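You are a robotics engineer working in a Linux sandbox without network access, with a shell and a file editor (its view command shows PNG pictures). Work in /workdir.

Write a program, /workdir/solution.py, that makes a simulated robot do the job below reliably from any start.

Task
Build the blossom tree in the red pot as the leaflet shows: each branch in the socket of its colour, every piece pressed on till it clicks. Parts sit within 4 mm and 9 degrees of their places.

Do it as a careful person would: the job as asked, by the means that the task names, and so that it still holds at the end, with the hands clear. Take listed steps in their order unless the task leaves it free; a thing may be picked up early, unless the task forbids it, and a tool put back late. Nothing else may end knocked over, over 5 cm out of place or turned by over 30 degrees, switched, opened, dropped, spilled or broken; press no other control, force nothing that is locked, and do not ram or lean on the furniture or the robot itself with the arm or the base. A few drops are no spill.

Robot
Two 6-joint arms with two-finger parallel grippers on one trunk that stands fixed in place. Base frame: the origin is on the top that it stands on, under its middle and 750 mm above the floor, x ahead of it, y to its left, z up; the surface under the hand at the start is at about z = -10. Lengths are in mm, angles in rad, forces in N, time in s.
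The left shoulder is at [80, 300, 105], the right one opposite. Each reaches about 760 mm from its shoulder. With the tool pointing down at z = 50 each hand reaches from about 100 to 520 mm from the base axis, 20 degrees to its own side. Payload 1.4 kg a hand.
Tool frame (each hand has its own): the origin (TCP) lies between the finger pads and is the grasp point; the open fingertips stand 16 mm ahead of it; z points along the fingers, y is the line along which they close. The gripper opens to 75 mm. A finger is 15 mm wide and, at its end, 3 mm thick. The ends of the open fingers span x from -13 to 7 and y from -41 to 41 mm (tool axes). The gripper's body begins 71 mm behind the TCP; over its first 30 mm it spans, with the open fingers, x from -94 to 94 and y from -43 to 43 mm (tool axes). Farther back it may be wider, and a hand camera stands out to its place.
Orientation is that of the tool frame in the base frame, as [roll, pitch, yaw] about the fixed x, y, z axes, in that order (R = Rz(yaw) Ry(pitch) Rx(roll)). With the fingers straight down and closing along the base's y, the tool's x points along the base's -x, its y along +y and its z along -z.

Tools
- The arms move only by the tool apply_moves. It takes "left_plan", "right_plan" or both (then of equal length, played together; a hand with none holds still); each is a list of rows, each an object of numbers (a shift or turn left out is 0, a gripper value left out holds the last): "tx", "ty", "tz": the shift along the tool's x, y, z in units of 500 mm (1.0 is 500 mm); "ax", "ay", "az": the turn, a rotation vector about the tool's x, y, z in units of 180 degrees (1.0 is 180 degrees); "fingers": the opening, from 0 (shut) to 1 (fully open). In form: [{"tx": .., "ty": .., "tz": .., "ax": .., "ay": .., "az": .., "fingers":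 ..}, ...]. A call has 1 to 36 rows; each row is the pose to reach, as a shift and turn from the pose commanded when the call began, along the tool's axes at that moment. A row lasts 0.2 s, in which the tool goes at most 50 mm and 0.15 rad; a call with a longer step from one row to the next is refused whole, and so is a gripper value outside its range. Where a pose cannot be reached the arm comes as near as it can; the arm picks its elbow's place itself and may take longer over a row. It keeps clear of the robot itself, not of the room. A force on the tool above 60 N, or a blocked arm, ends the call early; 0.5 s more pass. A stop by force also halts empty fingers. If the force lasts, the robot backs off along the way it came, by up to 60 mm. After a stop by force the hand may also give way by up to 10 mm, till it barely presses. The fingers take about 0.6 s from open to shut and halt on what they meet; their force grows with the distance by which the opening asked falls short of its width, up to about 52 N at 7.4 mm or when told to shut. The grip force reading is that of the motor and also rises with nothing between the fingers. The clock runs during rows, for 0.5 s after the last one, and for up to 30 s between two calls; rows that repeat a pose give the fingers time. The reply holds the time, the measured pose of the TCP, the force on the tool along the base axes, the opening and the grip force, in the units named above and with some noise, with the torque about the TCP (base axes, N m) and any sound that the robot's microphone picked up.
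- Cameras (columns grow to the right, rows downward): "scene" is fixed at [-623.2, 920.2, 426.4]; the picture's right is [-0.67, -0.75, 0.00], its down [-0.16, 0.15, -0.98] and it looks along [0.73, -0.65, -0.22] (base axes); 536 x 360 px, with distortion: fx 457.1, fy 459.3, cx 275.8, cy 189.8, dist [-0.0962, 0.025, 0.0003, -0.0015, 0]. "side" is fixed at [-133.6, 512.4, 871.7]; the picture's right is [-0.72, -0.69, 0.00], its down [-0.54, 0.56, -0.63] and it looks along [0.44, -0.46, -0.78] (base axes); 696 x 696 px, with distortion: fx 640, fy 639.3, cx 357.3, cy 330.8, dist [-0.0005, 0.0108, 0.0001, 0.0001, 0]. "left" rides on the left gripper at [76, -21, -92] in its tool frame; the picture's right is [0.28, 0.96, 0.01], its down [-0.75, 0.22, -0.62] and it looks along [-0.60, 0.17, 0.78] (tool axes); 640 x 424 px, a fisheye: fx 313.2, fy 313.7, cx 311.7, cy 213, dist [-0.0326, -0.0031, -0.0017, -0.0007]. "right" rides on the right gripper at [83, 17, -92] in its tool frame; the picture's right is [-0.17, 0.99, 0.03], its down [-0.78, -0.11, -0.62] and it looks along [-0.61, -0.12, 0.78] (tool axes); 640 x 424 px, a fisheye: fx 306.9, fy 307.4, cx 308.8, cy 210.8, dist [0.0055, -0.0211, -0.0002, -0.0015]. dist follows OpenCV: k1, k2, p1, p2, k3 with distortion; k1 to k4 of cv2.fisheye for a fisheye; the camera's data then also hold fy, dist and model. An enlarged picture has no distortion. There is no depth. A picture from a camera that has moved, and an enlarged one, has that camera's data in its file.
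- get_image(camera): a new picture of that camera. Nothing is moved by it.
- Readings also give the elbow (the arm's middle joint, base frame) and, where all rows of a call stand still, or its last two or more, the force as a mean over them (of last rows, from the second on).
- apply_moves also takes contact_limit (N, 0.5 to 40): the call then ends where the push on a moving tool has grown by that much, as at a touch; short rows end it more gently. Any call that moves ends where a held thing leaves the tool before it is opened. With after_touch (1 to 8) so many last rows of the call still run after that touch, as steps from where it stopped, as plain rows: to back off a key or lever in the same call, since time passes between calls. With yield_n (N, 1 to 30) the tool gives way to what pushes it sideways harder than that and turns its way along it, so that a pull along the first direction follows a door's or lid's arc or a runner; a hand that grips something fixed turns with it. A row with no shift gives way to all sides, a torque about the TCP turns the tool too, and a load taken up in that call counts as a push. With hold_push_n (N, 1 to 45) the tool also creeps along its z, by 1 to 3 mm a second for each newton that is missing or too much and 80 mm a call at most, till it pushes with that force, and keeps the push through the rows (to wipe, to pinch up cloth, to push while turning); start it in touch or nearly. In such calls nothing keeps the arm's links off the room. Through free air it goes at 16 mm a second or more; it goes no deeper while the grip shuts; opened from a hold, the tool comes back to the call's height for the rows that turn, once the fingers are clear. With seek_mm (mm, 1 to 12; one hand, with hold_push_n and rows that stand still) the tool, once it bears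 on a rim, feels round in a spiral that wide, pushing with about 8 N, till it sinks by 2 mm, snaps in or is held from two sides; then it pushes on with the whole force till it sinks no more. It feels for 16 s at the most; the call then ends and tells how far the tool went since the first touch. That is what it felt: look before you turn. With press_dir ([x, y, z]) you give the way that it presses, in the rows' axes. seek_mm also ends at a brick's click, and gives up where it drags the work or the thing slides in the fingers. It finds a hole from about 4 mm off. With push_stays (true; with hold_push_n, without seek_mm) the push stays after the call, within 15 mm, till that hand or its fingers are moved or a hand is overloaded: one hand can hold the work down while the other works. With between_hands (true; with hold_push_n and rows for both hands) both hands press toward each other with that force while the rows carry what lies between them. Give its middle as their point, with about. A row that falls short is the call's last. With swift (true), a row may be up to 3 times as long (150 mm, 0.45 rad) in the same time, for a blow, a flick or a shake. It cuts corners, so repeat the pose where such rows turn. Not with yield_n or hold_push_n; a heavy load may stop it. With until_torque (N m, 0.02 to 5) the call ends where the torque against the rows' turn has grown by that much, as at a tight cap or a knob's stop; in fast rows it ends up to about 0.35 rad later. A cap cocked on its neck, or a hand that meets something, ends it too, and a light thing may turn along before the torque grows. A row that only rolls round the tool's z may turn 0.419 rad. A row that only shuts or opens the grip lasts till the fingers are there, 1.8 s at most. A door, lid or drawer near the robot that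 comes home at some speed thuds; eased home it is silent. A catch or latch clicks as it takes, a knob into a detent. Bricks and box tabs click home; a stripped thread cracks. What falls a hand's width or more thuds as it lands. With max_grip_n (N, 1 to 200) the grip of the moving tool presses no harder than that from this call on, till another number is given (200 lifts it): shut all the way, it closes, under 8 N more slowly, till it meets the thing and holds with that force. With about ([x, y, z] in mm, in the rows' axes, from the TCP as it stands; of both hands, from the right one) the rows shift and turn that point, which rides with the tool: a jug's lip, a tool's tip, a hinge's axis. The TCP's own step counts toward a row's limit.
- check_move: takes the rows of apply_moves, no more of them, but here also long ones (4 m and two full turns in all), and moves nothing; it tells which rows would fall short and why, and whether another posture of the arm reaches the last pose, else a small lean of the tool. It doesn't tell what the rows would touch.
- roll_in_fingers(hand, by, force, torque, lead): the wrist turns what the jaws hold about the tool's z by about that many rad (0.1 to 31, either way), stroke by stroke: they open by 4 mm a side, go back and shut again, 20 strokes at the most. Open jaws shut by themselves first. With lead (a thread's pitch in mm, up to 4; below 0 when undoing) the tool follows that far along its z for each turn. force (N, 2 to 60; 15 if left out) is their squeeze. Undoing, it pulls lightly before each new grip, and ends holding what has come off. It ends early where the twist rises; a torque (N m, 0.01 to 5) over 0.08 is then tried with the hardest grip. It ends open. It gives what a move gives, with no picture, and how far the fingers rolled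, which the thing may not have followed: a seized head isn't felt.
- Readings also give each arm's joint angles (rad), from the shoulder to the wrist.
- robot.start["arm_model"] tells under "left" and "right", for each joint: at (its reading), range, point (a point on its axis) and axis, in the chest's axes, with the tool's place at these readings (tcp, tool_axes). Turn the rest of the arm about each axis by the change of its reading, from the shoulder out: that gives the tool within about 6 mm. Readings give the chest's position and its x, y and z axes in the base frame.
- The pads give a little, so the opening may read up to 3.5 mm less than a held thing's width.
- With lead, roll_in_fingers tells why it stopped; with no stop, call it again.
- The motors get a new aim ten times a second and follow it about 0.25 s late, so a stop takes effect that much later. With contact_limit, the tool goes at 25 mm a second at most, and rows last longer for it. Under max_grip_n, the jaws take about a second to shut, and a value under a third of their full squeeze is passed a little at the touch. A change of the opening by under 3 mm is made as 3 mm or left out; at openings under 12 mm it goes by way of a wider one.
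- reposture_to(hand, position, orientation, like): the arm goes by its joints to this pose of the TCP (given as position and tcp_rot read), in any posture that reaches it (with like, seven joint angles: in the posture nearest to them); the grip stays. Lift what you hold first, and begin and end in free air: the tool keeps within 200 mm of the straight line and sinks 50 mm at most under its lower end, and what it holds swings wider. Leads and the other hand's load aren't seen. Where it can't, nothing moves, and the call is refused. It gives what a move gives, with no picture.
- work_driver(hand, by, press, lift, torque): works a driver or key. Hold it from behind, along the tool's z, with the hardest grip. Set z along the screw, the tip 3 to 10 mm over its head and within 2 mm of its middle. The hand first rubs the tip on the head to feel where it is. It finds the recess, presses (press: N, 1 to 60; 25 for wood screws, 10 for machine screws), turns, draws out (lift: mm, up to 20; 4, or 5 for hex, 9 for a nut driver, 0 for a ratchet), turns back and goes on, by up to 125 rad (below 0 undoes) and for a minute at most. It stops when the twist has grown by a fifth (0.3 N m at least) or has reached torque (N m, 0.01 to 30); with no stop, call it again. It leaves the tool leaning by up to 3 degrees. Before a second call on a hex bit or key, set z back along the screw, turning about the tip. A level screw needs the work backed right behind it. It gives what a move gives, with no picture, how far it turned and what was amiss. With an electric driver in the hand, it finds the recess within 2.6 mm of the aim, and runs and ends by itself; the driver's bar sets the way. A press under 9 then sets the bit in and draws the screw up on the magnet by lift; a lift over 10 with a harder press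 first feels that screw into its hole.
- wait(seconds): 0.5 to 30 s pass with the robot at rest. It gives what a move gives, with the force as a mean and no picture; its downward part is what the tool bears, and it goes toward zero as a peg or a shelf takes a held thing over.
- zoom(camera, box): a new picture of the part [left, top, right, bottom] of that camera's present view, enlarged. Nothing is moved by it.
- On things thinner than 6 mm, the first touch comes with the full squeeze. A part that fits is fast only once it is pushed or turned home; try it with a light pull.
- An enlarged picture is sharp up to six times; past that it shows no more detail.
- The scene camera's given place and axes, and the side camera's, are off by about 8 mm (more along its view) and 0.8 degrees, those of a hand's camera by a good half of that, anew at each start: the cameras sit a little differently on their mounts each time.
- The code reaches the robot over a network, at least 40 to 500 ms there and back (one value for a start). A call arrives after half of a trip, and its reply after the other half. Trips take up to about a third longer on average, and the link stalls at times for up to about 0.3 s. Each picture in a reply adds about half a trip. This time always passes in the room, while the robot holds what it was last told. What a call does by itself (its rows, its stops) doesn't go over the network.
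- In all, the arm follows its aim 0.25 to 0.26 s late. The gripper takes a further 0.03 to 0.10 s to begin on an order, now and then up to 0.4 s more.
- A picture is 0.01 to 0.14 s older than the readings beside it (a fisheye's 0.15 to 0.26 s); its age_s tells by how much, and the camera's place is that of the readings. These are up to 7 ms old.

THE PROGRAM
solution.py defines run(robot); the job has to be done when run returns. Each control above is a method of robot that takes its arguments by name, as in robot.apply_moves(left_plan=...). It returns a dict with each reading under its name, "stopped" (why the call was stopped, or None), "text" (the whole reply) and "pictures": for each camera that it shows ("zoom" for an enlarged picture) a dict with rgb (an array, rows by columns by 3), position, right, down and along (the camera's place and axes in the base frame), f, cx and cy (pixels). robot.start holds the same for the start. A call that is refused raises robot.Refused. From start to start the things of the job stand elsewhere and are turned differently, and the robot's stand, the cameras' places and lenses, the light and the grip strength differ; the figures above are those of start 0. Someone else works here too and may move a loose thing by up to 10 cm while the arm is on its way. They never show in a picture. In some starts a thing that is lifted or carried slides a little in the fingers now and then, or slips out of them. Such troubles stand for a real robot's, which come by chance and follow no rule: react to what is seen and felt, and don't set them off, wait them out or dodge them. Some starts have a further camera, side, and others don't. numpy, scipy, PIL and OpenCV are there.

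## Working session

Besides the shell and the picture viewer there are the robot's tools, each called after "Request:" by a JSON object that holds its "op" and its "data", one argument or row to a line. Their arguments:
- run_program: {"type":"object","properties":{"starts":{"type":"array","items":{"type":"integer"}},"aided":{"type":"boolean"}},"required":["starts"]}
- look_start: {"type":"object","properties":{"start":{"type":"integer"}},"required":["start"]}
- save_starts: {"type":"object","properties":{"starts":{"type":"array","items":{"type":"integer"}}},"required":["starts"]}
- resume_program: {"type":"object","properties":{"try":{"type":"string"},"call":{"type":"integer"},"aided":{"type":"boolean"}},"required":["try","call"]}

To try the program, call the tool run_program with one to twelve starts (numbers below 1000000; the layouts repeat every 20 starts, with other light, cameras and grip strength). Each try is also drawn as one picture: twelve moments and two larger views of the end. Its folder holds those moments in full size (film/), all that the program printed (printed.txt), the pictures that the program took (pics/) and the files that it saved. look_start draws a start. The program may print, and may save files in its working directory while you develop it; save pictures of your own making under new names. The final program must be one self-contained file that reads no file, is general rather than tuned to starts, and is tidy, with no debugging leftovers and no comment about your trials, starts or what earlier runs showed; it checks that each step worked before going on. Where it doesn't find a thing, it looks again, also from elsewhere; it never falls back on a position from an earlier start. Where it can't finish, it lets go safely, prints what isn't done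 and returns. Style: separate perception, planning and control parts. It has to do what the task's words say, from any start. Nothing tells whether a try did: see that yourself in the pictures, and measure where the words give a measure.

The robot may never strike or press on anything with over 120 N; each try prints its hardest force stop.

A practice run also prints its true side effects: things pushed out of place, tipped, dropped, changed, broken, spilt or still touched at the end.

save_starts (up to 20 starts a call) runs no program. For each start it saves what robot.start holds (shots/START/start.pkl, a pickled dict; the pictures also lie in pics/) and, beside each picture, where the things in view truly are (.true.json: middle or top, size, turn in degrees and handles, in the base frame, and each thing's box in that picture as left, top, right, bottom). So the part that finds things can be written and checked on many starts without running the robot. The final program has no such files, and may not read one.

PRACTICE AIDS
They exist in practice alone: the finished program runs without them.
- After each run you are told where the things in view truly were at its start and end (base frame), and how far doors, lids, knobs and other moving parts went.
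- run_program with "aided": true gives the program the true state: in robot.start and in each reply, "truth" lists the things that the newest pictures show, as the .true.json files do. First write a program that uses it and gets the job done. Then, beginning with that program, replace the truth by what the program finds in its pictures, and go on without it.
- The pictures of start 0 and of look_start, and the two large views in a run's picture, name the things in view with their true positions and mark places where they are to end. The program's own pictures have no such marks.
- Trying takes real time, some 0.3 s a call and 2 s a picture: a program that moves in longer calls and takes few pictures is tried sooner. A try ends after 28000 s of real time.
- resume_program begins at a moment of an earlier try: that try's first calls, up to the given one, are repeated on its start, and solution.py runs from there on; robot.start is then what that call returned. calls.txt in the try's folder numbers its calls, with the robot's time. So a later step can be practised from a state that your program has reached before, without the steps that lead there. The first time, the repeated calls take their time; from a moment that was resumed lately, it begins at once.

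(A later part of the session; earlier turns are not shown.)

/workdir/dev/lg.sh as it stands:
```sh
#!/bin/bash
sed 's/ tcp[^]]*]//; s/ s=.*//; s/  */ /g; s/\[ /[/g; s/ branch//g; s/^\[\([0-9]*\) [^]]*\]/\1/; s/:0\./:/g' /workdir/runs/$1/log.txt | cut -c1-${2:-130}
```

Request:
{"op": "run_program", "data": {
  "starts": [777795,997,2290,1111,2105,3102,4115,5107,6112,7106,8103,9118]
}}

```text
start 777795: the program ran to its end; ended at 2233 s after 990 calls; force stops 0; side effects: none; picture: runs/054_start777795/film.png
truly, at the start (base frame, mm): tree trunk middle [379.0, 181.0, 81.0], turned -82.0 degrees; red banded branch middle [211.0, 441.0, 39.0], turned -54.0 degrees; blue banded branch middle [320.0, 323.0, 39.0], turned 73.0 degrees; white banded branch middle [300.0, 461.0, 39.0], turned -130.0 degrees; green banded branch middle [229.0, 317.0, 38.0], turned 146.0 degrees; yellow blossom middle [419.0, -145.0, 20.0], turned -84.0 degrees; yellow blossom middle [410.0, -100.0, 20.0], turned -90.0 degrees; yellow blossom middle [420.0, -195.0, 20.0], turned -79.0 degrees; yellow blossom middle [367.0, -152.0, 20.0], turned -78.0 degrees; green leaf sprig middle [316.0, -318.0, 20.0], turned -97.0 degrees; yellow blossom middle [299.0, -156.0, 20.0], turned -84.0 degrees; yellow blossom middle [348.0, -205.0, 20.0], turned -66.0 degrees; green leaf sprig middle [374.0, -306.0, 20.0], turned -66.0 degrees; yellow blossom middle [301.0, -230.0, 20.0], turned -86.0 degrees; yellow blossom middle [431.0, -258.0, 20.0], turned -86.0 degrees; green leaf sprig middle [324.0, -272.0, 20.0], turned -78.0 degrees
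truly, at the end (base frame, mm): tree trunk middle [292.0, 150.0, 101.0], turned -94.0 degrees; red banded branch middle [247.0, 83.0, 99.0], turned -95.0 degrees; blue banded branch middle [259.0, 220.0, 109.0], turned -94.0 degrees; white banded branch middle [337.0, 99.0, 124.0], turned -95.0 degrees; green banded branch middle [341.0, 193.0, 134.0], turned -94.0 degrees; yellow blossom middle [374.0, 220.0, 164.0], turned -30.0 degrees; yellow blossom middle [325.0, 213.0, 170.0], turned -105.0 degrees; yellow blossom middle [281.0, 173.0, 181.0], turned -72.0 degrees; yellow blossom middle [369.0, 66.0, 154.0], turned -14.0 degrees; green leaf sprig middle [223.0, 96.0, 123.0], turned -85.0 degrees; yellow blossom middle [235.0, 210.0, 145.0], turned 13.0 degrees; yellow blossom middle [356.0, 116.0, 160.0], turned -13.0 degrees; green leaf sprig middle [359.0, 173.0, 158.0], turned -4.0 degrees; yellow blossom middle [268.0, 69.0, 135.0], turned -12.0 degrees; yellow blossom middle [282.0, 126.0, 170.0], turned 2.0 degrees; green leaf sprig middle [319.0, 79.0, 148.0], turned -14.0 degrees

start 997: the program ran to its end; ended at 2410 s after 962 calls; force stops 0; side effects: none; picture: runs/054_start997/film.png
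truly, at the start (base frame, mm): tree trunk middle [368.0, 191.0, 76.0], turned -82.0 degrees; red banded branch middle [200.0, 450.0, 34.0], turned -54.0 degrees; blue banded branch middle [309.0, 332.0, 34.0], turned 73.0 degrees; white banded branch middle [289.0, 470.0, 34.0], turned -130.0 degrees; green banded branch middle [218.0, 326.0, 34.0], turned 147.0 degrees; yellow blossom middle [417.0, -184.0, 15.0], turned -66.0 degrees; yellow blossom middle [351.0, -201.0, 15.0], turned -82.0 degrees; yellow blossom middle [348.0, -156.0, 15.0], turned -95.0 degrees; yellow blossom middle [393.0, -124.0, 15.0], turned -94.0 degrees; green leaf sprig middle [283.0, -88.0, 15.0], turned -76.0 degrees; yellow blossom middle [291.0, -219.0, 15.0], turned -92.0 degrees; yellow blossom middle [301.0, -316.0, 15.0], turned -85.0 degrees; green leaf sprig middle [370.0, -252.0, 15.0], turned -89.0 degrees; yellow blossom middle [384.0, -76.0, 15.0], turned -80.0 degrees; yellow blossom middle [416.0, -258.0, 15.0], turned -86.0 degrees; green leaf sprig middle [299.0, -156.0, 15.0], turned -92.0 degrees
truly, at the end (base frame, mm): tree trunk middle [246.0, 179.0, 96.0], turned -93.0 degrees; red banded branch middle [202.0, 111.0, 95.0], turned -94.0 degrees; blue banded branch middle [212.0, 248.0, 104.0], turned -93.0 degrees; white banded branch middle [293.0, 129.0, 120.0], turned -94.0 degrees; green banded branch middle [294.0, 223.0, 129.0], turned -93.0 degrees; yellow blossom middle [235.0, 202.0, 177.0], turned 2.0 degrees; yellow blossom middle [325.0, 97.0, 150.0], turned -83.0 degrees; yellow blossom middle [327.0, 250.0, 159.0], turned -28.0 degrees; yellow blossom middle [278.0, 243.0, 165.0], turned -73.0 degrees; green leaf sprig middle [237.0, 260.0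, 128.0], turned -63.0 degrees; yellow blossom middle [311.0, 147.0, 155.0], turned -9.0 degrees; yellow blossom middle [224.0, 97.0, 130.0], turned -10.0 degrees; green leaf sprig middle [275.0, 108.0, 144.0], turned -10.0 degrees; yellow blossom middle [193.0, 293.0, 134.0], turned -46.0 degrees; yellow blossom middle [237.0, 155.0, 165.0], turned 4.0 degrees; green leaf sprig middle [313.0, 203.0, 154.0], turned -14.0 degrees

start 2290: the program ran to its end; ended at 1876 s after 776 calls; force stops 0; side effects: none; picture: runs/054_start2290/film.png
truly, at the start (base frame, mm): tree trunk middle [413.0, 132.0, 84.0], turned -91.0 degrees; red banded branch middle [288.0, 414.0, 39.0], turned -63.0 degrees; blue banded branch middle [381.0, 279.0, 39.0], turned 64.0 degrees; white banded branch middle [384.0, 419.0, 39.0], turned -139.0 degrees; green banded branch middle [285.0, 289.0, 39.0], turned 137.0 degrees; yellow blossom middle [280.0, -143.0, 19.0], turned -82.0 degrees; yellow blossom middle [256.0, -305.0, 19.0], turned -96.0 degrees; yellow blossom middle [344.0, -195.0, 19.0], turned -90.0 degrees; yellow blossom middle [335.0, -378.0, 19.0], turned -92.0 degrees; green leaf sprig middle [388.0, -243.0, 19.0], turned -77.0 degrees; yellow blossom middle [283.0, -190.0, 19.0], turned -92.0 degrees; yellow blossom middle [253.0, -367.0, 19.0], turned -76.0 degrees; green leaf sprig middle [318.0, -251.0, 19.0], turned -79.0 degrees; yellow blossom middle [401.0, -135.0, 19.0], turned -82.0 degrees; yellow blossom middle [272.0, -258.0, 19.0], turned -92.0 degrees; green leaf sprig middle [395.0, -302.0, 19.0], turned -94.0 degrees
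truly, at the end (base frame, mm): tree trunk middle [297.0, 106.0, 105.0], turned -82.0 degrees; red banded branch middle [265.0, 28.0, 104.0], turned -83.0 degrees; blue banded branch middle [249.0, 172.0, 114.0], turned -82.0 degrees; white banded branch middle [355.0, 64.0, 130.0], turned -83.0 degrees; green banded branch middle [338.0, 161.0, 140.0], turned -82.0 degrees; yellow blossom middle [371.0, 86.0, 168.0], turned 1.0 degrees; yellow blossom middle [246.0, -23.0, 135.0], turned -74.0 degrees; yellow blossom middle [220.0, 214.0, 145.0], turned -20.0 degrees; yellow blossom middle [395.0, 37.0, 162.0], turned -29.0 degrees; green leaf sprig middle [340.0, 39.0, 156.0], turned -31.0 degrees; yellow blossom middle [281.0, 129.0, 190.0], turned -164.0 degrees; yellow blossom middle [290.0, 18.0, 141.0], turned 73.0 degrees; green leaf sprig middle [237.0, 36.0, 129.0], turned 0.0 degrees; yellow blossom middle [367.0, 197.0, 172.0], turned -93.0 degrees; yellow blossom middle [292.0, 79.0, 178.0], turned -119.0 degrees; green leaf sprig middle [272.0, 189.0, 139.0], turned -95.0 degrees

start 1111: the program ran to its end; ended at 2224 s after 953 calls; force stops 0; side effects: none; picture: runs/054_start1111/film.png
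truly, at the start (base frame, mm): tree trunk middle [364.0, 218.0, 81.0], turned -76.0 degrees; red banded branch middle [167.0, 456.0, 37.0], turned -47.0 degrees; blue banded branch middle [292.0, 351.0, 37.0], turned 80.0 degrees; white banded branch middle [258.0, 486.0, 37.0], turned -123.0 degrees; green banded branch middle [198.0, 335.0, 37.0], turned 153.0 degrees; yellow blossom middle [312.0, -63.0, 17.0], turned -80.0 degrees; yellow blossom middle [403.0, -170.0, 17.0], turned -82.0 degrees; yellow blossom middle [372.0, -111.0, 17.0], turned -70.0 degrees; yellow blossom middle [408.0, -291.0, 17.0], turned -79.0 degrees; green leaf sprig middle [333.0, -188.0, 17.0], turned -76.0 degrees; yellow blossom middle [337.0, -237.0, 17.0], turned -82.0 degrees; yellow blossom middle [348.0, -307.0, 17.0], turned -95.0 degrees; green leaf sprig middle [330.0, -136.0, 17.0], turned -89.0 degrees; yellow blossom middle [451.0, -149.0, 17.0], turned -68.0 degrees; yellow blossom middle [427.0, -51.0, 17.0], turned -56.0 degrees; green leaf sprig middle [443.0, -210.0, 17.0], turned -74.0 degrees
truly, at the end (base frame, mm): tree trunk middle [239.0, 170.0, 103.0], turned -96.0 degrees; red banded branch middle [189.0, 103.0, 101.0], turned -97.0 degrees; blue banded branch middle [208.0, 245.0, 111.0], turned -96.0 degrees; white banded branch middle [285.0, 116.0, 127.0], turned -96.0 degrees; green banded branch middle [292.0, 213.0, 137.0], turned -96.0 degrees; yellow blossom middle [182.0, 236.0, 148.0], turned -80.0 degrees; yellow blossom middle [228.0, 146.0, 174.0], turned 32.0 degrees; yellow blossom middle [276.0, 236.0, 175.0], turned -109.0 degrees; yellow blossom middle [306.0, 133.0, 164.0], turned -13.0 degrees; green leaf sprig middle [165.0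, 117.0, 126.0], turned 58.0 degrees; yellow blossom middle [159.0, 58.0, 132.0], turned 16.0 degrees; yellow blossom middle [211.0, 87.0, 138.0], turned -13.0 degrees; green leaf sprig middle [265.0, 95.0, 152.0], turned -13.0 degrees; yellow blossom middle [229.0, 195.0, 187.0], turned -2.0 degrees; yellow blossom middle [190.0, 292.0, 142.0], turned -21.0 degrees; green leaf sprig middle [310.0, 191.0, 162.0], turned -5.0 degrees

start 2105: the program ran to its end; ended at 2101 s after 836 calls; force stops 0; side effects: none; picture: runs/054_start2105/film.png
truly, at the start (base frame, mm): tree trunk middle [344.0, 76.0, 78.0], turned -92.0 degrees; red banded branch middle [220.0, 358.0, 34.0], turned -64.0 degrees; blue banded branch middle [312.0, 224.0, 34.0], turned 63.0 degrees; white banded branch middle [316.0, 363.0, 34.0], turned -140.0 degrees; green banded branch middle [217.0, 234.0, 34.0], turned 136.0 degrees; yellow blossom middle [215.0, -177.0, 14.0], turned -107.0 degrees; yellow blossom middle [186.0, -374.0, 14.0], turned -85.0 degrees; yellow blossom middle [211.0, -311.0, 14.0], turned -88.0 degrees; yellow blossom middle [276.0, -419.0, 14.0], turned -76.0 degrees; green leaf sprig middle [295.0, -345.0, 14.0], turned -101.0 degrees; yellow blossom middle [270.0, -191.0, 14.0], turned -85.0 degrees; yellow blossom middle [243.0, -385.0, 14.0], turned -90.0 degrees; green leaf sprig middle [268.0, -300.0, 14.0], turned -98.0 degrees; yellow blossom middle [333.0, -194.0, 14.0], turned -90.0 degrees; yellow blossom middle [208.0, -417.0, 14.0], turned -81.0 degrees; green leaf sprig middle [208.0, -255.0, 14.0], turned -96.0 degrees
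truly, at the end (base frame, mm): tree trunk middle [217.0, 65.0, 100.0], turned -105.0 degrees; red banded branch middle [156.0, 6.0, 98.0], turned -107.0 degrees; blue banded branch middle [198.0, 144.0, 108.0], turned -105.0 degrees; white banded branch middle [253.0, 3.0, 124.0], turned -106.0 degrees; green banded branch middle [276.0, 99.0, 135.0], turned -105.0 degrees; yellow blossom middle [202.0, 42.0, 172.0], turned -8.0 degrees; yellow blossom middle [175.0, -14.0, 136.0], turned 112.0 degrees; yellow blossom middle [211.0, 91.0, 184.0], turned 53.0 degrees; yellow blossom middle [118.0, -33.0, 129.0], turned -39.0 degrees; green leaf sprig middle [230.0, -14.0, 150.0], turned -96.0 degrees; yellow blossom middle [187.0, 194.0, 140.0], turned 17.0 degrees; yellow blossom middle [277.0, 17.0, 162.0], turned 8.0 degrees; green leaf sprig middle [134.0, 24.0, 123.0], turned 67.0 degrees; yellow blossom middle [264.0, 124.0, 172.0], turned -116.0 degrees; yellow blossom middle [170.0, 139.0, 146.0], turned 140.0 degrees; green leaf sprig middle [291.0, 75.0, 160.0], turned -10.0 degrees

start 3102: the program ran to its end; ended at 1278 s after 498 calls; force stops 0; side effects: none; picture: runs/054_start3102/film.png
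truly, at the start (base frame, mm): tree trunk middle [390.0, 158.0, 73.0], turned -84.0 degrees; red banded branch middle [236.0, 427.0, 33.0], turned -56.0 degrees; blue banded branch middle [335.0, 304.0, 33.0], turned 71.0 degrees; white banded branch middle [322.0, 442.0, 33.0], turned -132.0 degrees; green banded branch middle [248.0, 302.0, 33.0], turned 144.0 degrees; yellow blossom middle [360.0, -236.0, 15.0], turned -92.0 degrees; yellow blossom middle [293.0, -287.0, 15.0], turned -82.0 degrees; yellow blossom middle [352.0, -168.0, 15.0], turned -71.0 degrees; yellow blossom middle [414.0, -216.0, 15.0], turned -100.0 degrees; green leaf sprig middle [378.0, -325.0, 15.0], turned -85.0 degrees; yellow blossom middle [302.0, -179.0, 15.0], turned -83.0 degrees; yellow blossom middle [304.0, -232.0, 15.0], turned -77.0 degrees; green leaf sprig middle [288.0, -129.0, 15.0], turned -77.0 degrees; yellow blossom middle [413.0, -169.0, 15.0], turned -91.0 degrees; yellow blossom middle [414.0, -296.0, 15.0], turned -73.0 degrees; green leaf sprig middle [300.0, -352.0, 15.0], turned -74.0 degrees
truly, at the end (base frame, mm): tree trunk middle [272.0, 155.0, 93.0], turned -75.0 degrees; red banded branch middle [236.0, 427.0, 33.0], turned -56.0 degrees; blue banded branch middle [337.0, 302.0, 31.0], turned 70.0 degrees; white banded branch middle [322.0, 442.0, 33.0], turned -132.0 degrees; green banded branch middle [248.0, 302.0, 33.0], turned 144.0 degrees; yellow blossom middle [360.0, -236.0, 15.0], turned -92.0 degrees; yellow blossom middle [293.0, -287.0, 15.0], turned -82.0 degrees; yellow blossom middle [352.0, -168.0, 15.0], turned -71.0 degrees; yellow blossom middle [414.0, -216.0, 15.0], turned -100.0 degrees; green leaf sprig middle [378.0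, -325.0, 15.0], turned -85.0 degrees; yellow blossom middle [302.0, -179.0, 15.0], turned -83.0 degrees; yellow blossom middle [304.0, -232.0, 15.0], turned -77.0 degrees; green leaf sprig middle [288.0, -129.0, 15.0], turned -77.0 degrees; yellow blossom middle [413.0, -169.0, 15.0], turned -91.0 degrees; yellow blossom middle [414.0, -296.0, 15.0], turned -73.0 degrees; green leaf sprig middle [300.0, -352.0, 15.0], turned -74.0 degrees

start 4115: the program ran to its end; ended at 2813 s after 1224 calls; force stops 0; side effects: none; picture: runs/054_start4115/film.png
truly, at the start (base frame, mm): tree trunk middle [379.0, 181.0, 81.0], turned -82.0 degrees; red banded branch middle [211.0, 441.0, 39.0], turned -54.0 degrees; blue banded branch middle [320.0, 323.0, 39.0], turned 73.0 degrees; white banded branch middle [300.0, 461.0, 39.0], turned -130.0 degrees; green banded branch middle [229.0, 317.0, 38.0], turned 146.0 degrees; yellow blossom middle [419.0, -145.0, 20.0], turned -84.0 degrees; yellow blossom middle [410.0, -100.0, 20.0], turned -90.0 degrees; yellow blossom middle [420.0, -195.0, 20.0], turned -79.0 degrees; yellow blossom middle [367.0, -152.0, 20.0], turned -78.0 degrees; green leaf sprig middle [316.0, -318.0, 20.0], turned -97.0 degrees; yellow blossom middle [299.0, -156.0, 20.0], turned -84.0 degrees; yellow blossom middle [348.0, -205.0, 20.0], turned -66.0 degrees; green leaf sprig middle [374.0, -306.0, 20.0], turned -66.0 degrees; yellow blossom middle [301.0, -230.0, 20.0], turned -86.0 degrees; yellow blossom middle [431.0, -258.0, 20.0], turned -86.0 degrees; green leaf sprig middle [324.0, -272.0, 20.0], turned -78.0 degrees
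truly, at the end (base frame, mm): tree trunk middle [296.0, 139.0, 101.0], turned -89.0 degrees; red banded branch middle [257.0, 69.0, 99.0], turned -90.0 degrees; blue banded branch middle [258.0, 206.0, 109.0], turned -89.0 degrees; white banded branch middle [346.0, 93.0, 124.0], turned -90.0 degrees; green banded branch middle [341.0, 186.0, 134.0], turned -89.0 degrees; yellow blossom middle [289.0, 115.0, 170.0], turned 10.0 degrees; yellow blossom middle [323.0, 205.0, 170.0], turned -68.0 degrees; yellow blossom middle [284.0, 162.0, 181.0], turned 125.0 degrees; yellow blossom middle [371.0, 216.0, 164.0], turned -69.0 degrees; green leaf sprig middle [232.0, 80.0, 123.0], turned 23.0 degrees; yellow blossom middle [363.0, 112.0, 160.0], turned -6.0 degrees; yellow blossom middle [234.0, 194.0, 145.0], turned 16.0 degrees; green leaf sprig middle [361.0, 168.0, 158.0], turned -28.0 degrees; yellow blossom middle [280.0, 57.0, 135.0], turned -6.0 degrees; yellow blossom middle [380.0, 63.0, 154.0], turned -6.0 degrees; green leaf sprig middle [329.0, 71.0, 148.0], turned -8.0 degrees

start 5107: the program ran to its end; ended at 3466 s after 1584 calls; force stops 0; side effects: none; picture: runs/054_start5107/film.png
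truly, at the start (base frame, mm): tree trunk middle [417.0, 42.0, 88.0], turned -101.0 degrees; red banded branch middle [338.0, 340.0, 42.0], turned -73.0 degrees; blue banded branch middle [409.0, 192.0, 42.0], turned 54.0 degrees; white banded branch middle [436.0, 329.0, 42.0], turned -149.0 degrees; green banded branch middle [315.0, 218.0, 42.0], turned 127.0 degrees; yellow blossom middle [235.0, -190.0, 22.0], turned -100.0 degrees; yellow blossom middle [213.0, -370.0, 22.0], turned -113.0 degrees; yellow blossom middle [271.0, -266.0, 22.0], turned -108.0 degrees; yellow blossom middle [347.0, -266.0, 22.0], turned -88.0 degrees; green leaf sprig middle [285.0, -215.0, 22.0], turned -93.0 degrees; yellow blossom middle [219.0, -265.0, 22.0], turned -96.0 degrees; yellow blossom middle [345.0, -326.0, 22.0], turned -93.0 degrees; green leaf sprig middle [258.0, -443.0, 22.0], turned -104.0 degrees; yellow blossom middle [341.0, -215.0, 22.0], turned -116.0 degrees; yellow blossom middle [198.0, -315.0, 22.0], turned -92.0 degrees; green leaf sprig middle [308.0, -375.0, 22.0], turned -98.0 degrees
truly, at the end (base frame, mm): tree trunk middle [278.0, 38.0, 110.0], turned -102.0 degrees; red banded branch middle [219.0, -25.0, 108.0], turned -103.0 degrees; blue banded branch middle [254.0, 118.0, 118.0], turned -102.0 degrees; white banded branch middle [319.0, -23.0, 135.0], turned -103.0 degrees; green banded branch middle [337.0, 76.0, 145.0], turned -102.0 degrees; yellow blossom middle [242.0, 169.0, 150.0], turned -11.0 degrees; yellow blossom middle [376.0, 100.0, 177.0], turned -40.0 degrees; yellow blossom middle [342.0, -7.0, 173.0], turned -126.0 degrees; yellow blossom middle [299.0, -118.0, 11.0], turned -117.0 degrees; green leaf sprig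 middle [353.0, 52.0, 171.0], turned -80.0 degrees; yellow blossom middle [323.0, 101.0, 184.0], turned -113.0 degrees; yellow blossom middle [183.0, -68.0, 140.0], turned -94.0 degrees; green leaf sprig middle [282.0, 126.0, 144.0], turned -40.0 degrees; yellow blossom middle [240.0, -44.0, 146.0], turned -94.0 degrees; yellow blossom middle [264.0, 14.0, 184.0], turned 40.0 degrees; green leaf sprig middle [196.0, -8.0, 134.0], turned -95.0 degrees

start 6112: the program ran to its end; ended at 2674 s after 1054 calls; force stops 0; side effects: none; picture: runs/054_start6112/film.png
truly, at the start (base frame, mm): tree trunk middle [385.0, 192.0, 74.0], turned -81.0 degrees; red banded branch middle [211.0, 447.0, 31.0], turned -53.0 degrees; blue banded branch middle [324.0, 332.0, 31.0], turned 74.0 degrees; white banded branch middle [302.0, 469.0, 31.0], turned -129.0 degrees; green banded branch middle [231.0, 324.0, 30.0], turned 147.0 degrees; yellow blossom middle [433.0, -140.0, 11.0], turned -94.0 degrees; yellow blossom middle [389.0, -192.0, 11.0], turned -84.0 degrees; yellow blossom middle [321.0, -203.0, 11.0], turned -76.0 degrees; yellow blossom middle [419.0, -75.0, 11.0], turned -93.0 degrees; green leaf sprig middle [382.0, -236.0, 11.0], turned -86.0 degrees; yellow blossom middle [310.0, -155.0, 11.0], turned -81.0 degrees; yellow blossom middle [325.0, -317.0, 11.0], turned -84.0 degrees; green leaf sprig middle [319.0, -266.0, 11.0], turned -68.0 degrees; yellow blossom middle [375.0, -143.0, 11.0], turned -82.0 degrees; yellow blossom middle [433.0, -260.0, 11.0], turned -88.0 degrees; green leaf sprig middle [401.0, -301.0, 11.0], turned -76.0 degrees
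truly, at the end (base frame, mm): tree trunk middle [293.0, 120.0, 95.0], turned -89.0 degrees; red banded branch middle [252.0, 48.0, 93.0], turned -90.0 degrees; blue banded branch middle [254.0, 188.0, 103.0], turned -89.0 degrees; white banded branch middle [343.0, 71.0, 118.0], turned -91.0 degrees; green banded branch middle [339.0, 167.0, 128.0], turned -89.0 degrees; yellow blossom middle [285.0, 95.0, 165.0], turned 8.0 degrees; yellow blossom middle [230.0, 177.0, 139.0], turned -58.0 degrees; yellow blossom middle [275.0, 36.0, 129.0], turned -9.0 degrees; yellow blossom middle [370.0, 198.0, 159.0], turned -100.0 degrees; green leaf sprig middle [326.0, 49.0, 143.0], turned -5.0 degrees; yellow blossom middle [228.0, 2.0, 123.0], turned -81.0 degrees; yellow blossom middle [280.0, 143.0, 176.0], turned 66.0 degrees; green leaf sprig middle [227.0, 60.0, 117.0], turned -10.0 degrees; yellow blossom middle [361.0, 90.0, 155.0], turned -7.0 degrees; yellow blossom middle [232.0, 233.0, 133.0], turned -57.0 degrees; green leaf sprig middle [278.0, 202.0, 127.0], turned -1.0 degrees

start 7106: the program ran to its end; ended at 1924 s after 793 calls; force stops 0; side effects: none; picture: runs/054_start7106/film.png
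truly, at the start (base frame, mm): tree trunk middle [402.0, 22.0, 86.0], turned -103.0 degrees; red banded branch middle [339.0, 324.0, 42.0], turned -75.0 degrees; blue banded branch middle [402.0, 173.0, 42.0], turned 52.0 degrees; white banded branch middle [434.0, 309.0, 41.0], turned -151.0 degrees; green banded branch middle [310.0, 202.0, 41.0], turned 125.0 degrees; yellow blossom middle [181.0, -340.0, 22.0], turned -114.0 degrees; yellow blossom middle [181.0, -390.0, 22.0], turned -84.0 degrees; yellow blossom middle [270.0, -281.0, 22.0], turned -90.0 degrees; yellow blossom middle [224.0, -437.0, 22.0], turned -110.0 degrees; green leaf sprig middle [282.0, -360.0, 22.0], turned -122.0 degrees; yellow blossom middle [210.0, -261.0, 22.0], turned -96.0 degrees; yellow blossom middle [152.0, -445.0, 22.0], turned -102.0 degrees; green leaf sprig middle [242.0, -328.0, 22.0], turned -99.0 degrees; yellow blossom middle [333.0, -233.0, 22.0], turned -123.0 degrees; yellow blossom middle [281.0, -416.0, 22.0], turned -118.0 degrees; green leaf sprig middle [262.0, -233.0, 22.0], turned -106.0 degrees
truly, at the end (base frame, mm): tree trunk middle [272.0, 39.0, 108.0], turned -111.0 degrees; red banded branch middle [205.0, -13.0, 106.0], turned -112.0 degrees; blue banded branch middle [261.0, 120.0, 116.0], turned -111.0 degrees; white banded branch middle [302.0, -26.0, 132.0], turned -112.0 degrees; green banded branch middle [335.0, 67.0, 143.0], turned -111.0 degrees; yellow blossom middle [269.0, 66.0, 192.0], turned -104.0 degrees; yellow blossom middle [223.0, -35.0, 143.0], turned 76.0 degrees; yellow blossom middle [325.0, 93.0, 180.0], turned -122.0 degrees; yellow blossom middle [234.0, 118.0, 154.0], turned -49.0 degrees; green leaf sprig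 middle [277.0, -41.0, 158.0], turned -102.0 degrees; yellow blossom middle [255.0, 18.0, 180.0], turned -119.0 degrees; yellow blossom middle [164.0, -49.0, 137.0], turned -72.0 degrees; green leaf sprig middle [185.0, 7.0, 131.0], turned 32.0 degrees; yellow blossom middle [377.0, 84.0, 174.0], turned -91.0 degrees; yellow blossom middle [257.0, 171.0, 148.0], turned -79.0 degrees; green leaf sprig middle [347.0, 41.0, 168.0], turned -137.0 degrees

start 8103: the program ran to its end; ended at 1329 s after 540 calls; force stops 0; side effects: none; picture: runs/054_start8103/film.png
truly, at the start (base frame, mm): tree trunk middle [403.0, 156.0, 78.0], turned -85.0 degrees; red banded branch middle [253.0, 427.0, 37.0], turned -57.0 degrees; blue banded branch middle [352.0, 302.0, 37.0], turned 70.0 degrees; white banded branch middle [341.0, 441.0, 37.0], turned -133.0 degrees; green banded branch middle [263.0, 302.0, 37.0], turned 143.0 degrees; yellow blossom middle [299.0, -133.0, 19.0], turned -85.0 degrees; yellow blossom middle [424.0, -170.0, 19.0], turned -76.0 degrees; yellow blossom middle [363.0, -187.0, 19.0], turned -93.0 degrees; yellow blossom middle [373.0, -352.0, 19.0], turned -76.0 degrees; green leaf sprig middle [344.0, -122.0, 19.0], turned -95.0 degrees; yellow blossom middle [313.0, -177.0, 19.0], turned -94.0 degrees; yellow blossom middle [362.0, -242.0, 19.0], turned -96.0 degrees; green leaf sprig middle [303.0, -338.0, 19.0], turned -92.0 degrees; yellow blossom middle [393.0, -134.0, 19.0], turned -74.0 degrees; yellow blossom middle [416.0, -303.0, 19.0], turned -101.0 degrees; green leaf sprig middle [313.0, -233.0, 19.0], turned -81.0 degrees
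truly, at the end (base frame, mm): tree trunk middle [288.0, 125.0, 98.0], turned -92.0 degrees; red banded branch middle [245.0, 60.0, 96.0], turned -94.0 degrees; blue banded branch middle [255.0, 193.0, 106.0], turned -93.0 degrees; white banded branch middle [333.0, 77.0, 121.0], turned -94.0 degrees; green banded branch middle [335.0, 169.0, 130.0], turned -92.0 degrees; yellow blossom middle [299.0, -133.0, 19.0], turned -85.0 degrees; yellow blossom middle [424.0, -170.0, 19.0], turned -76.0 degrees; yellow blossom middle [363.0, -187.0, 19.0], turned -93.0 degrees; yellow blossom middle [266.0, 46.0, 131.0], turned -13.0 degrees; green leaf sprig middle [279.0, 205.0, 129.0], turned -105.0 degrees; yellow blossom middle [231.0, 183.0, 141.0], turned -61.0 degrees; yellow blossom middle [237.0, -379.0, 9.0], turned 36.0 degrees; green leaf sprig middle [221.0, 72.0, 120.0], turned -86.0 degrees; yellow blossom middle [393.0, -134.0, 19.0], turned -74.0 degrees; yellow blossom middle [416.0, -303.0, 19.0], turned -101.0 degrees; green leaf sprig middle [313.0, -233.0, 19.0], turned -81.0 degrees

start 9118: the program ran to its end; ended at 1931 s after 739 calls; force stops 0; side effects: none; picture: runs/054_start9118/film.png
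truly, at the start (base frame, mm): tree trunk middle [376.0, 220.0, 75.0], turned -77.0 degrees; red banded branch middle [189.0, 467.0, 34.0], turned -49.0 degrees; blue banded branch middle [305.0, 357.0, 34.0], turned 78.0 degrees; white banded branch middle [274.0, 493.0, 33.0], turned -125.0 degrees; green banded branch middle [216.0, 345.0, 33.0], turned 151.0 degrees; yellow blossom middle [315.0, -70.0, 15.0], turned -72.0 degrees; yellow blossom middle [382.0, -161.0, 15.0], turned -75.0 degrees; yellow blossom middle [382.0, -114.0, 15.0], turned -90.0 degrees; yellow blossom middle [405.0, -267.0, 15.0], turned -67.0 degrees; green leaf sprig middle [362.0, -276.0, 15.0], turned -68.0 degrees; yellow blossom middle [335.0, -112.0, 15.0], turned -93.0 degrees; yellow blossom middle [428.0, -150.0, 15.0], turned -66.0 degrees; green leaf sprig middle [335.0, -240.0, 15.0], turned -64.0 degrees; yellow blossom middle [345.0, -188.0, 15.0], turned -81.0 degrees; yellow blossom middle [453.0, -235.0, 15.0], turned -81.0 degrees; green leaf sprig middle [430.0, -48.0, 15.0], turned -65.0 degrees
truly, at the end (base frame, mm): tree trunk middle [272.0, 153.0, 95.0], turned -92.0 degrees; red banded branch middle [230.0, 86.0, 93.0], turned -93.0 degrees; blue banded branch middle [238.0, 220.0, 102.0], turned -92.0 degrees; white banded branch middle [318.0, 105.0, 118.0], turned -93.0 degrees; green banded branch middle [318.0, 196.0, 127.0], turned -92.0 degrees; yellow blossom middle [218.0, 263.0, 132.0], turned -16.0 degrees; yellow blossom middle [336.0, 122.0, 152.0], turned -11.0 degrees; yellow blossom middle [349.0, 224.0, 156.0], turned -71.0 degrees; yellow blossom middle [204.0, 43.0, 122.0], turned 20.0 degrees; green leaf sprig middle [301.0, 84.0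, 141.0], turned -10.0 degrees; yellow blossom middle [350.0, 74.0, 147.0], turned -9.0 degrees; yellow blossom middle [261.0, 175.0, 173.0], turned 3.0 degrees; green leaf sprig middle [206.0, 98.0, 116.0], turned -86.0 degrees; yellow blossom middle [251.0, 73.0, 128.0], turned -10.0 degrees; yellow blossom middle [263.0, 129.0, 162.0], turned 5.0 degrees; green leaf sprig middle [261.0, 232.0, 126.0], turned -63.0 degrees
```

```bash
cd /workdir/dev; cat sm.sh ev.sh; bash sm.sh 054 130 14
```

```text
#!/bin/bash
# summary of a run's logs
for d in /workdir/runs/$1_start*; do echo "== $(basename $d) $(grep -c PART $d/log.txt) parts $(tail -1 $d/log.txt | cut -c1-30)"; grep "PRINT\|CRASH\|ANEW\|Error" $d/log.txt | grep -v "Not done\|Stopped" | sed 's/PRINT//; s/ branch//g; s/^\[\([0-9]*\) [^]]*\]/\1/' | cut -c1-${2:-140} | head -${3:-6}; done
#!/bin/bash
# ev.sh RUN from to [width]: condensed log
./lg.sh $1 400 | awk -v a=$2 -v b=$3 '$1>=a && $1<=b' | grep -v "TROUBLE in \(advance\|line\|pick\|insert\|bring\|recover\)\|REPLY {'stopped\|CHECKPOINT\|${5:-zzzz}" | sed 's/; the commanded pose is now the measured one//; s/clicked=//; s/blossom/bl/g; s/ on the / /' | cut -c1-${4:-120}
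== 054_start1111 19 parts [953 2224s 3236] end
== 054_start2105 19 parts [836 2101s 3058] end
== 054_start2290 19 parts [776 1876s 3085] end
547  sprig on the green (right): the sprig cannot be placed as it is held
660  blossom on the green (tip): the blossom on the green (tip) does not go on
== 054_start3102 2 parts [498 1278s 1948] end
115  blue: there is too little room to grip the blue
187  blue: the blue cannot be placed as it is held
283  blue: there is too little room to grip the blue
331  blue: the blue cannot be placed as it is held
429  blue: there is too little room to grip the blue
458  blue: the blue cannot be placed as it is held
483  blue: the blue cannot be placed as it is held
== 054_start4115 19 parts [1224 2813s 3770] end
915 ANEW aim [ 1.01  0.43 -0.51  1.07  0.19 -0.23] at [ 0.48  0.03  0.26  0.49 -0.2   0.26]
916  blossom on the trunk (right): stopped in row 5 (right hand): the held thing left the tool; the commanded pose is now the meas
1027  blossom on the trunk (left): no blossom can be gripped
1071  blossom on the trunk (left): no blossom can be gripped
== 054_start5107 19 parts [1584 3466s 4604] end
350  blossom on the red (tip): the blossom is not where it was
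727  blossom on the trunk (left): the blossom did not stay as it was put
802  blossom on the trunk (left): no blossom can be gripped
927  blossom on the trunk (left): no blossom can be gripped
1052  blossom on the trunk (left): no blossom can be gripped
1175  blossom on the trunk (left): no blossom can be gripped
1297  blossom on the trunk (left): no blossom can be gripped
1441  blossom on the trunk (left): no blossom can be gripped
1583  blossom on the trunk (left): no blossom can be gripped
== 054_start6112 19 parts [1054 2674s 3399] end
91 ANEW aim [-0.71 -0.19  0.23  1.25 -0.19  0.62] at [-0.61 -0.04 -0.07  1.43 -0.21  0.71]
92  trunk: stopped in row 5 (left hand): the held thing left the tool; the commanded pose is now the measured one
157  trunk: the trunk did not stay as it was put
168 ANEW aim [ 0.39  0.36  0.01  0.72  0.09 -0.55] at [ 0.32  0.34 -0.18  0.9  -0.15  0.11]
169  trunk: stopped in row 10 (left hand): the held thing left the tool; the commanded pose is now the measured one
229  trunk: the trunk did not stay as it was put
253  trunk: there is too little room to grip the trunk
568 ANEW aim [ 0.96  0.28 -0.19  1.08  0.06 -0.18] at [ 0.32 -0.14  0.56  0.7  -0.14 -0.02]
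569  blossom on the red (left): stopped in row 7 (right hand): the held thing left the tool; the commanded pose is now the measure
587  blossom on the red (left): the blossom is not where it was
== 054_start7106 19 parts [793 1924s 2668] end
== 054_start777795 19 parts [990 2233s 3368] end
189  red: the red did not click
== 054_start8103 11 parts [540 1329s 2203] end
515  blossom on the blue (tip): the blossom on the blue (tip) does not go on
517  blossom on the blue (tip): there is no way to set the blossom down anew
522  blossom on the blue (tip): the blossom cannot be placed as it is held
523  blossom on the blue (tip): there is no way to set the blossom down anew
528  blossom on the blue (tip): the blossom cannot be placed as it is held
529  blossom on the blue (tip): there is no way to set the blossom down anew
534  blossom on the blue (tip): the blossom cannot be placed as it is held
== 054_start9118 19 parts [739 1931s 2687] end
== 054_start997 19 parts [962 2410s 3414] end
```

```bash
cd /workdir/dev; bash ev.sh 054_start3102 60 200 170 "see \|locate" | head -70
```

```text
79 path right 30 None 0.0s
79 path right 20 None 0.0s
79 path right 14.0 None 0.0s [10.46 -9.9 ] [0.84 -0.29 0.27 1.4 0.04 1.62] [0.86 -0.2 0.19 1.39 0.04 1.12]
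80 find_flowers 14/14
80 PART 0 trunk
84 line e[0.9 -0.8 0.8] l F[0 0 2] op31.0 g0 
86 line e[0.4 -1.8 2. ] l F[1 0 1] op31.0 g0 
87 line e[-0.6 -0.9 -0.4] l F[3 0 2] op31.0 g0 
88 grip l F[1 0 0] op13.9 g56 
89 line e[-1.2 0.9 -3.8] l F[-2 1 -2] op13.9 g56 
90 pick DONE False local[26.7 -2.6 94.6 -164.2 -1.3 88.3]
90 turn_seat left 0.76
92 bring DONE off[-0.7 0.1 29. 0.4 0.4 0.1] False local[26.7 -2.6 94.6 -164.2 -1.3 88.3]
94 watch off[-1.5 0.2 29.3 0.4 0.7 -0.1]
95 line e[-0.9 -0.3 0. ] l F[2 -1 0] op13.9 g56 off[-1.1 0.3 22.7 0.1 0.1 -0.3]
97 watch off[-1.2 0. 22.7 0.2 0.2 -0.2]
98 line e[-1.1 -0.4 -0.2] l F[2 -1 2] op13.9 g56 off[-1.2 -0.4 21.4 -0.3 0. -0.1]
99 line e[-1.4 1.4 -1.4] l F[-3 1 -3] op13.9 g56 off[-0.8 2.9 20.2 0.6 0.1 0.1]
100 line e[-0.6 0.3 -1.5] l F[-1 0 -1] op13.9 g56 off[-1. 1. 20.1 0.3 0.3 0. ]
101 line e[0.3 0.2 -0.1] l F[0 0 -1] op13.9 g56 off[0.6 -0.2 21.5 -0.1 -0.1 0.2]
102 feel_down l F[0 -1 0] op13.9 g56 off[1.1 0.1 12.9 -0. -0.2 0.2]
103 line e[0.9 0.3 1.4] l F[2 -1 2] op13.9 g56 off[1.2 -0.3 1.9 -0.1 -0.2 0.1]
103 press l [248. 152. 138. 178. 16. 112.] d [-2.7 2.3 -84.4] (10, 0.15) st [-0. 0.13 0.16 0.11 -0.01 -0.01]
104 REPLY {'heard': 'snap'}
104 push [-1. 1. 9.] 13.9 off[-1. 0.7 -0.7 0.1 0. -0.3] tip [-2.1 -0.1 -2.6] [0.1 0.3 -0.4] oth 1.1
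105 push [-1. -1. -2.] 13.9 off[-0.1 -0. 0.7 -0. -0. -0.4] tip [-1. -0.4 -1.2] [0.1 0.2 -0.5] oth 1.2
105 insert DONE off[-0.1 -0. 0.7 -0. -0. -0.4] True local[26.5 -3. 94.5 -164.4 -1.6 88.5]
105 ease 0.00
105 ease 1.00
108 line e[0.1 0.1 0.1] l F[-2 0 0] op14.0 g56 off[-0.1 -0. 0.7 -0. -0. -0.4]
108 turn_tree [247.27 154.82 38.48 0. 0. 14.35]
109 grip l F[0 1 0] op31.0 g0 off[0. 0. 0. 0. 0. 0.]
110 line e[-0.2 -0.5 -0.5] l F[-2 -1 -1] op31.0 g0 off[0. 0. 0. 0. 0. 0.]
112 watch off[0.2 0.4 0.4 0.1 -0.1 -0.1]
112 release DONE off[0.2 0.4 0.4 0.1 -0.1 -0.1] True local[0.2 0.4 0.4 0.1 -0.1 -0.1]
112 PART 1 blue
115 PRINT blue: there is too little room to grip the blue
115 RELAY [280. -20. -3.34 0. 0. -82.54] [0.3 -0.37 -0.88]
118 line e[0. 0.1 -0.3] l F[0 0 1] op17.0 g0 
120 line e[-0.7 0.6 0.9] l F[-4 0 0] op17.0 g0 
121 grip l F[-1 0 -1] op6.4 g56 
122 line e[-1.6 -0.3 -0.5] l F[0 0 -2] op6.4 g56 
123 pick DONE False local[42.8 19. 11.8 159.8 -15.7 -125.6]
123 turn_seat left 0.96
123 path left 30 None 3.1s
123 path left 20 4 1.0s
124 bring DONE False local[42.8 19. 11.8 159.8 -15.7 -125.6]
125 watch 
126 line e[0.4 -1.1 -0.5] l F[1 -1 0] op6.4 g56 
127 watch 
128 line e[0.6 -1. 0.5] l F[0 -1 0] op6.4 g56 
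129 line e[0.4 -1.2 0.6] l F[0 1 0] op6.4 g56 
130 line e[0.3 -1.1 0.6] l F[-1 0 0] op6.4 g56 
131 line e[0.1 0. -1.7] l F[0 -3 0] op6.4 g56 
132 feel_down l F[0 -1 0] op6.4 g56 
133 line e[-0.1 0.7 -0.1] l F[-1 0 1] op6.4 g56 
133 press l [291. -12. 30. 149. 28. 134.] d [-20.3 -10.1 -21.2] (10, 0.15) st [-0. 0. 0. 0. -0.01 -0. ]
134 push [-0. 3. 2.] 6.4 tip [-0.1 -0.2 -0.3] [0.1 0.1 0.1] oth -1.0
135 push [-1. 3. 1.] 6.4 tip [-0.2 -0. -0.1] [0.2 0.2 -0.1] oth -1.6
135 insert DONE False local[42.7 19.1 11.9 159.8 -15.8 -125.6]
136 grip l F[-1 1 0] op17.4 g0 
137 line e[-0.9 1.1 -2.1] l F[2 0 0] op17.4 g0 
138 release DONE False local[279.6 30. 10.2 23.8 17. -79. ]
138 RELAY [306.97 350.74 16.19 -0.37 0.73 -82.7 ] None
138 path left 30 None 1.1s
138 path left 20 3 1.7s
142 line e[0. -0.5 -0. ] l F[0 0 0] op17.4 g0 
144 line e[-0.1 0.9 -0.6] l F[-3 3 0] op17.4 g0 
145 grip l F[0 0 0] op6.3 g56 
146 line e[0.2 1.5 -2. ] l F[-1 0 0] op6.3 g56 
```

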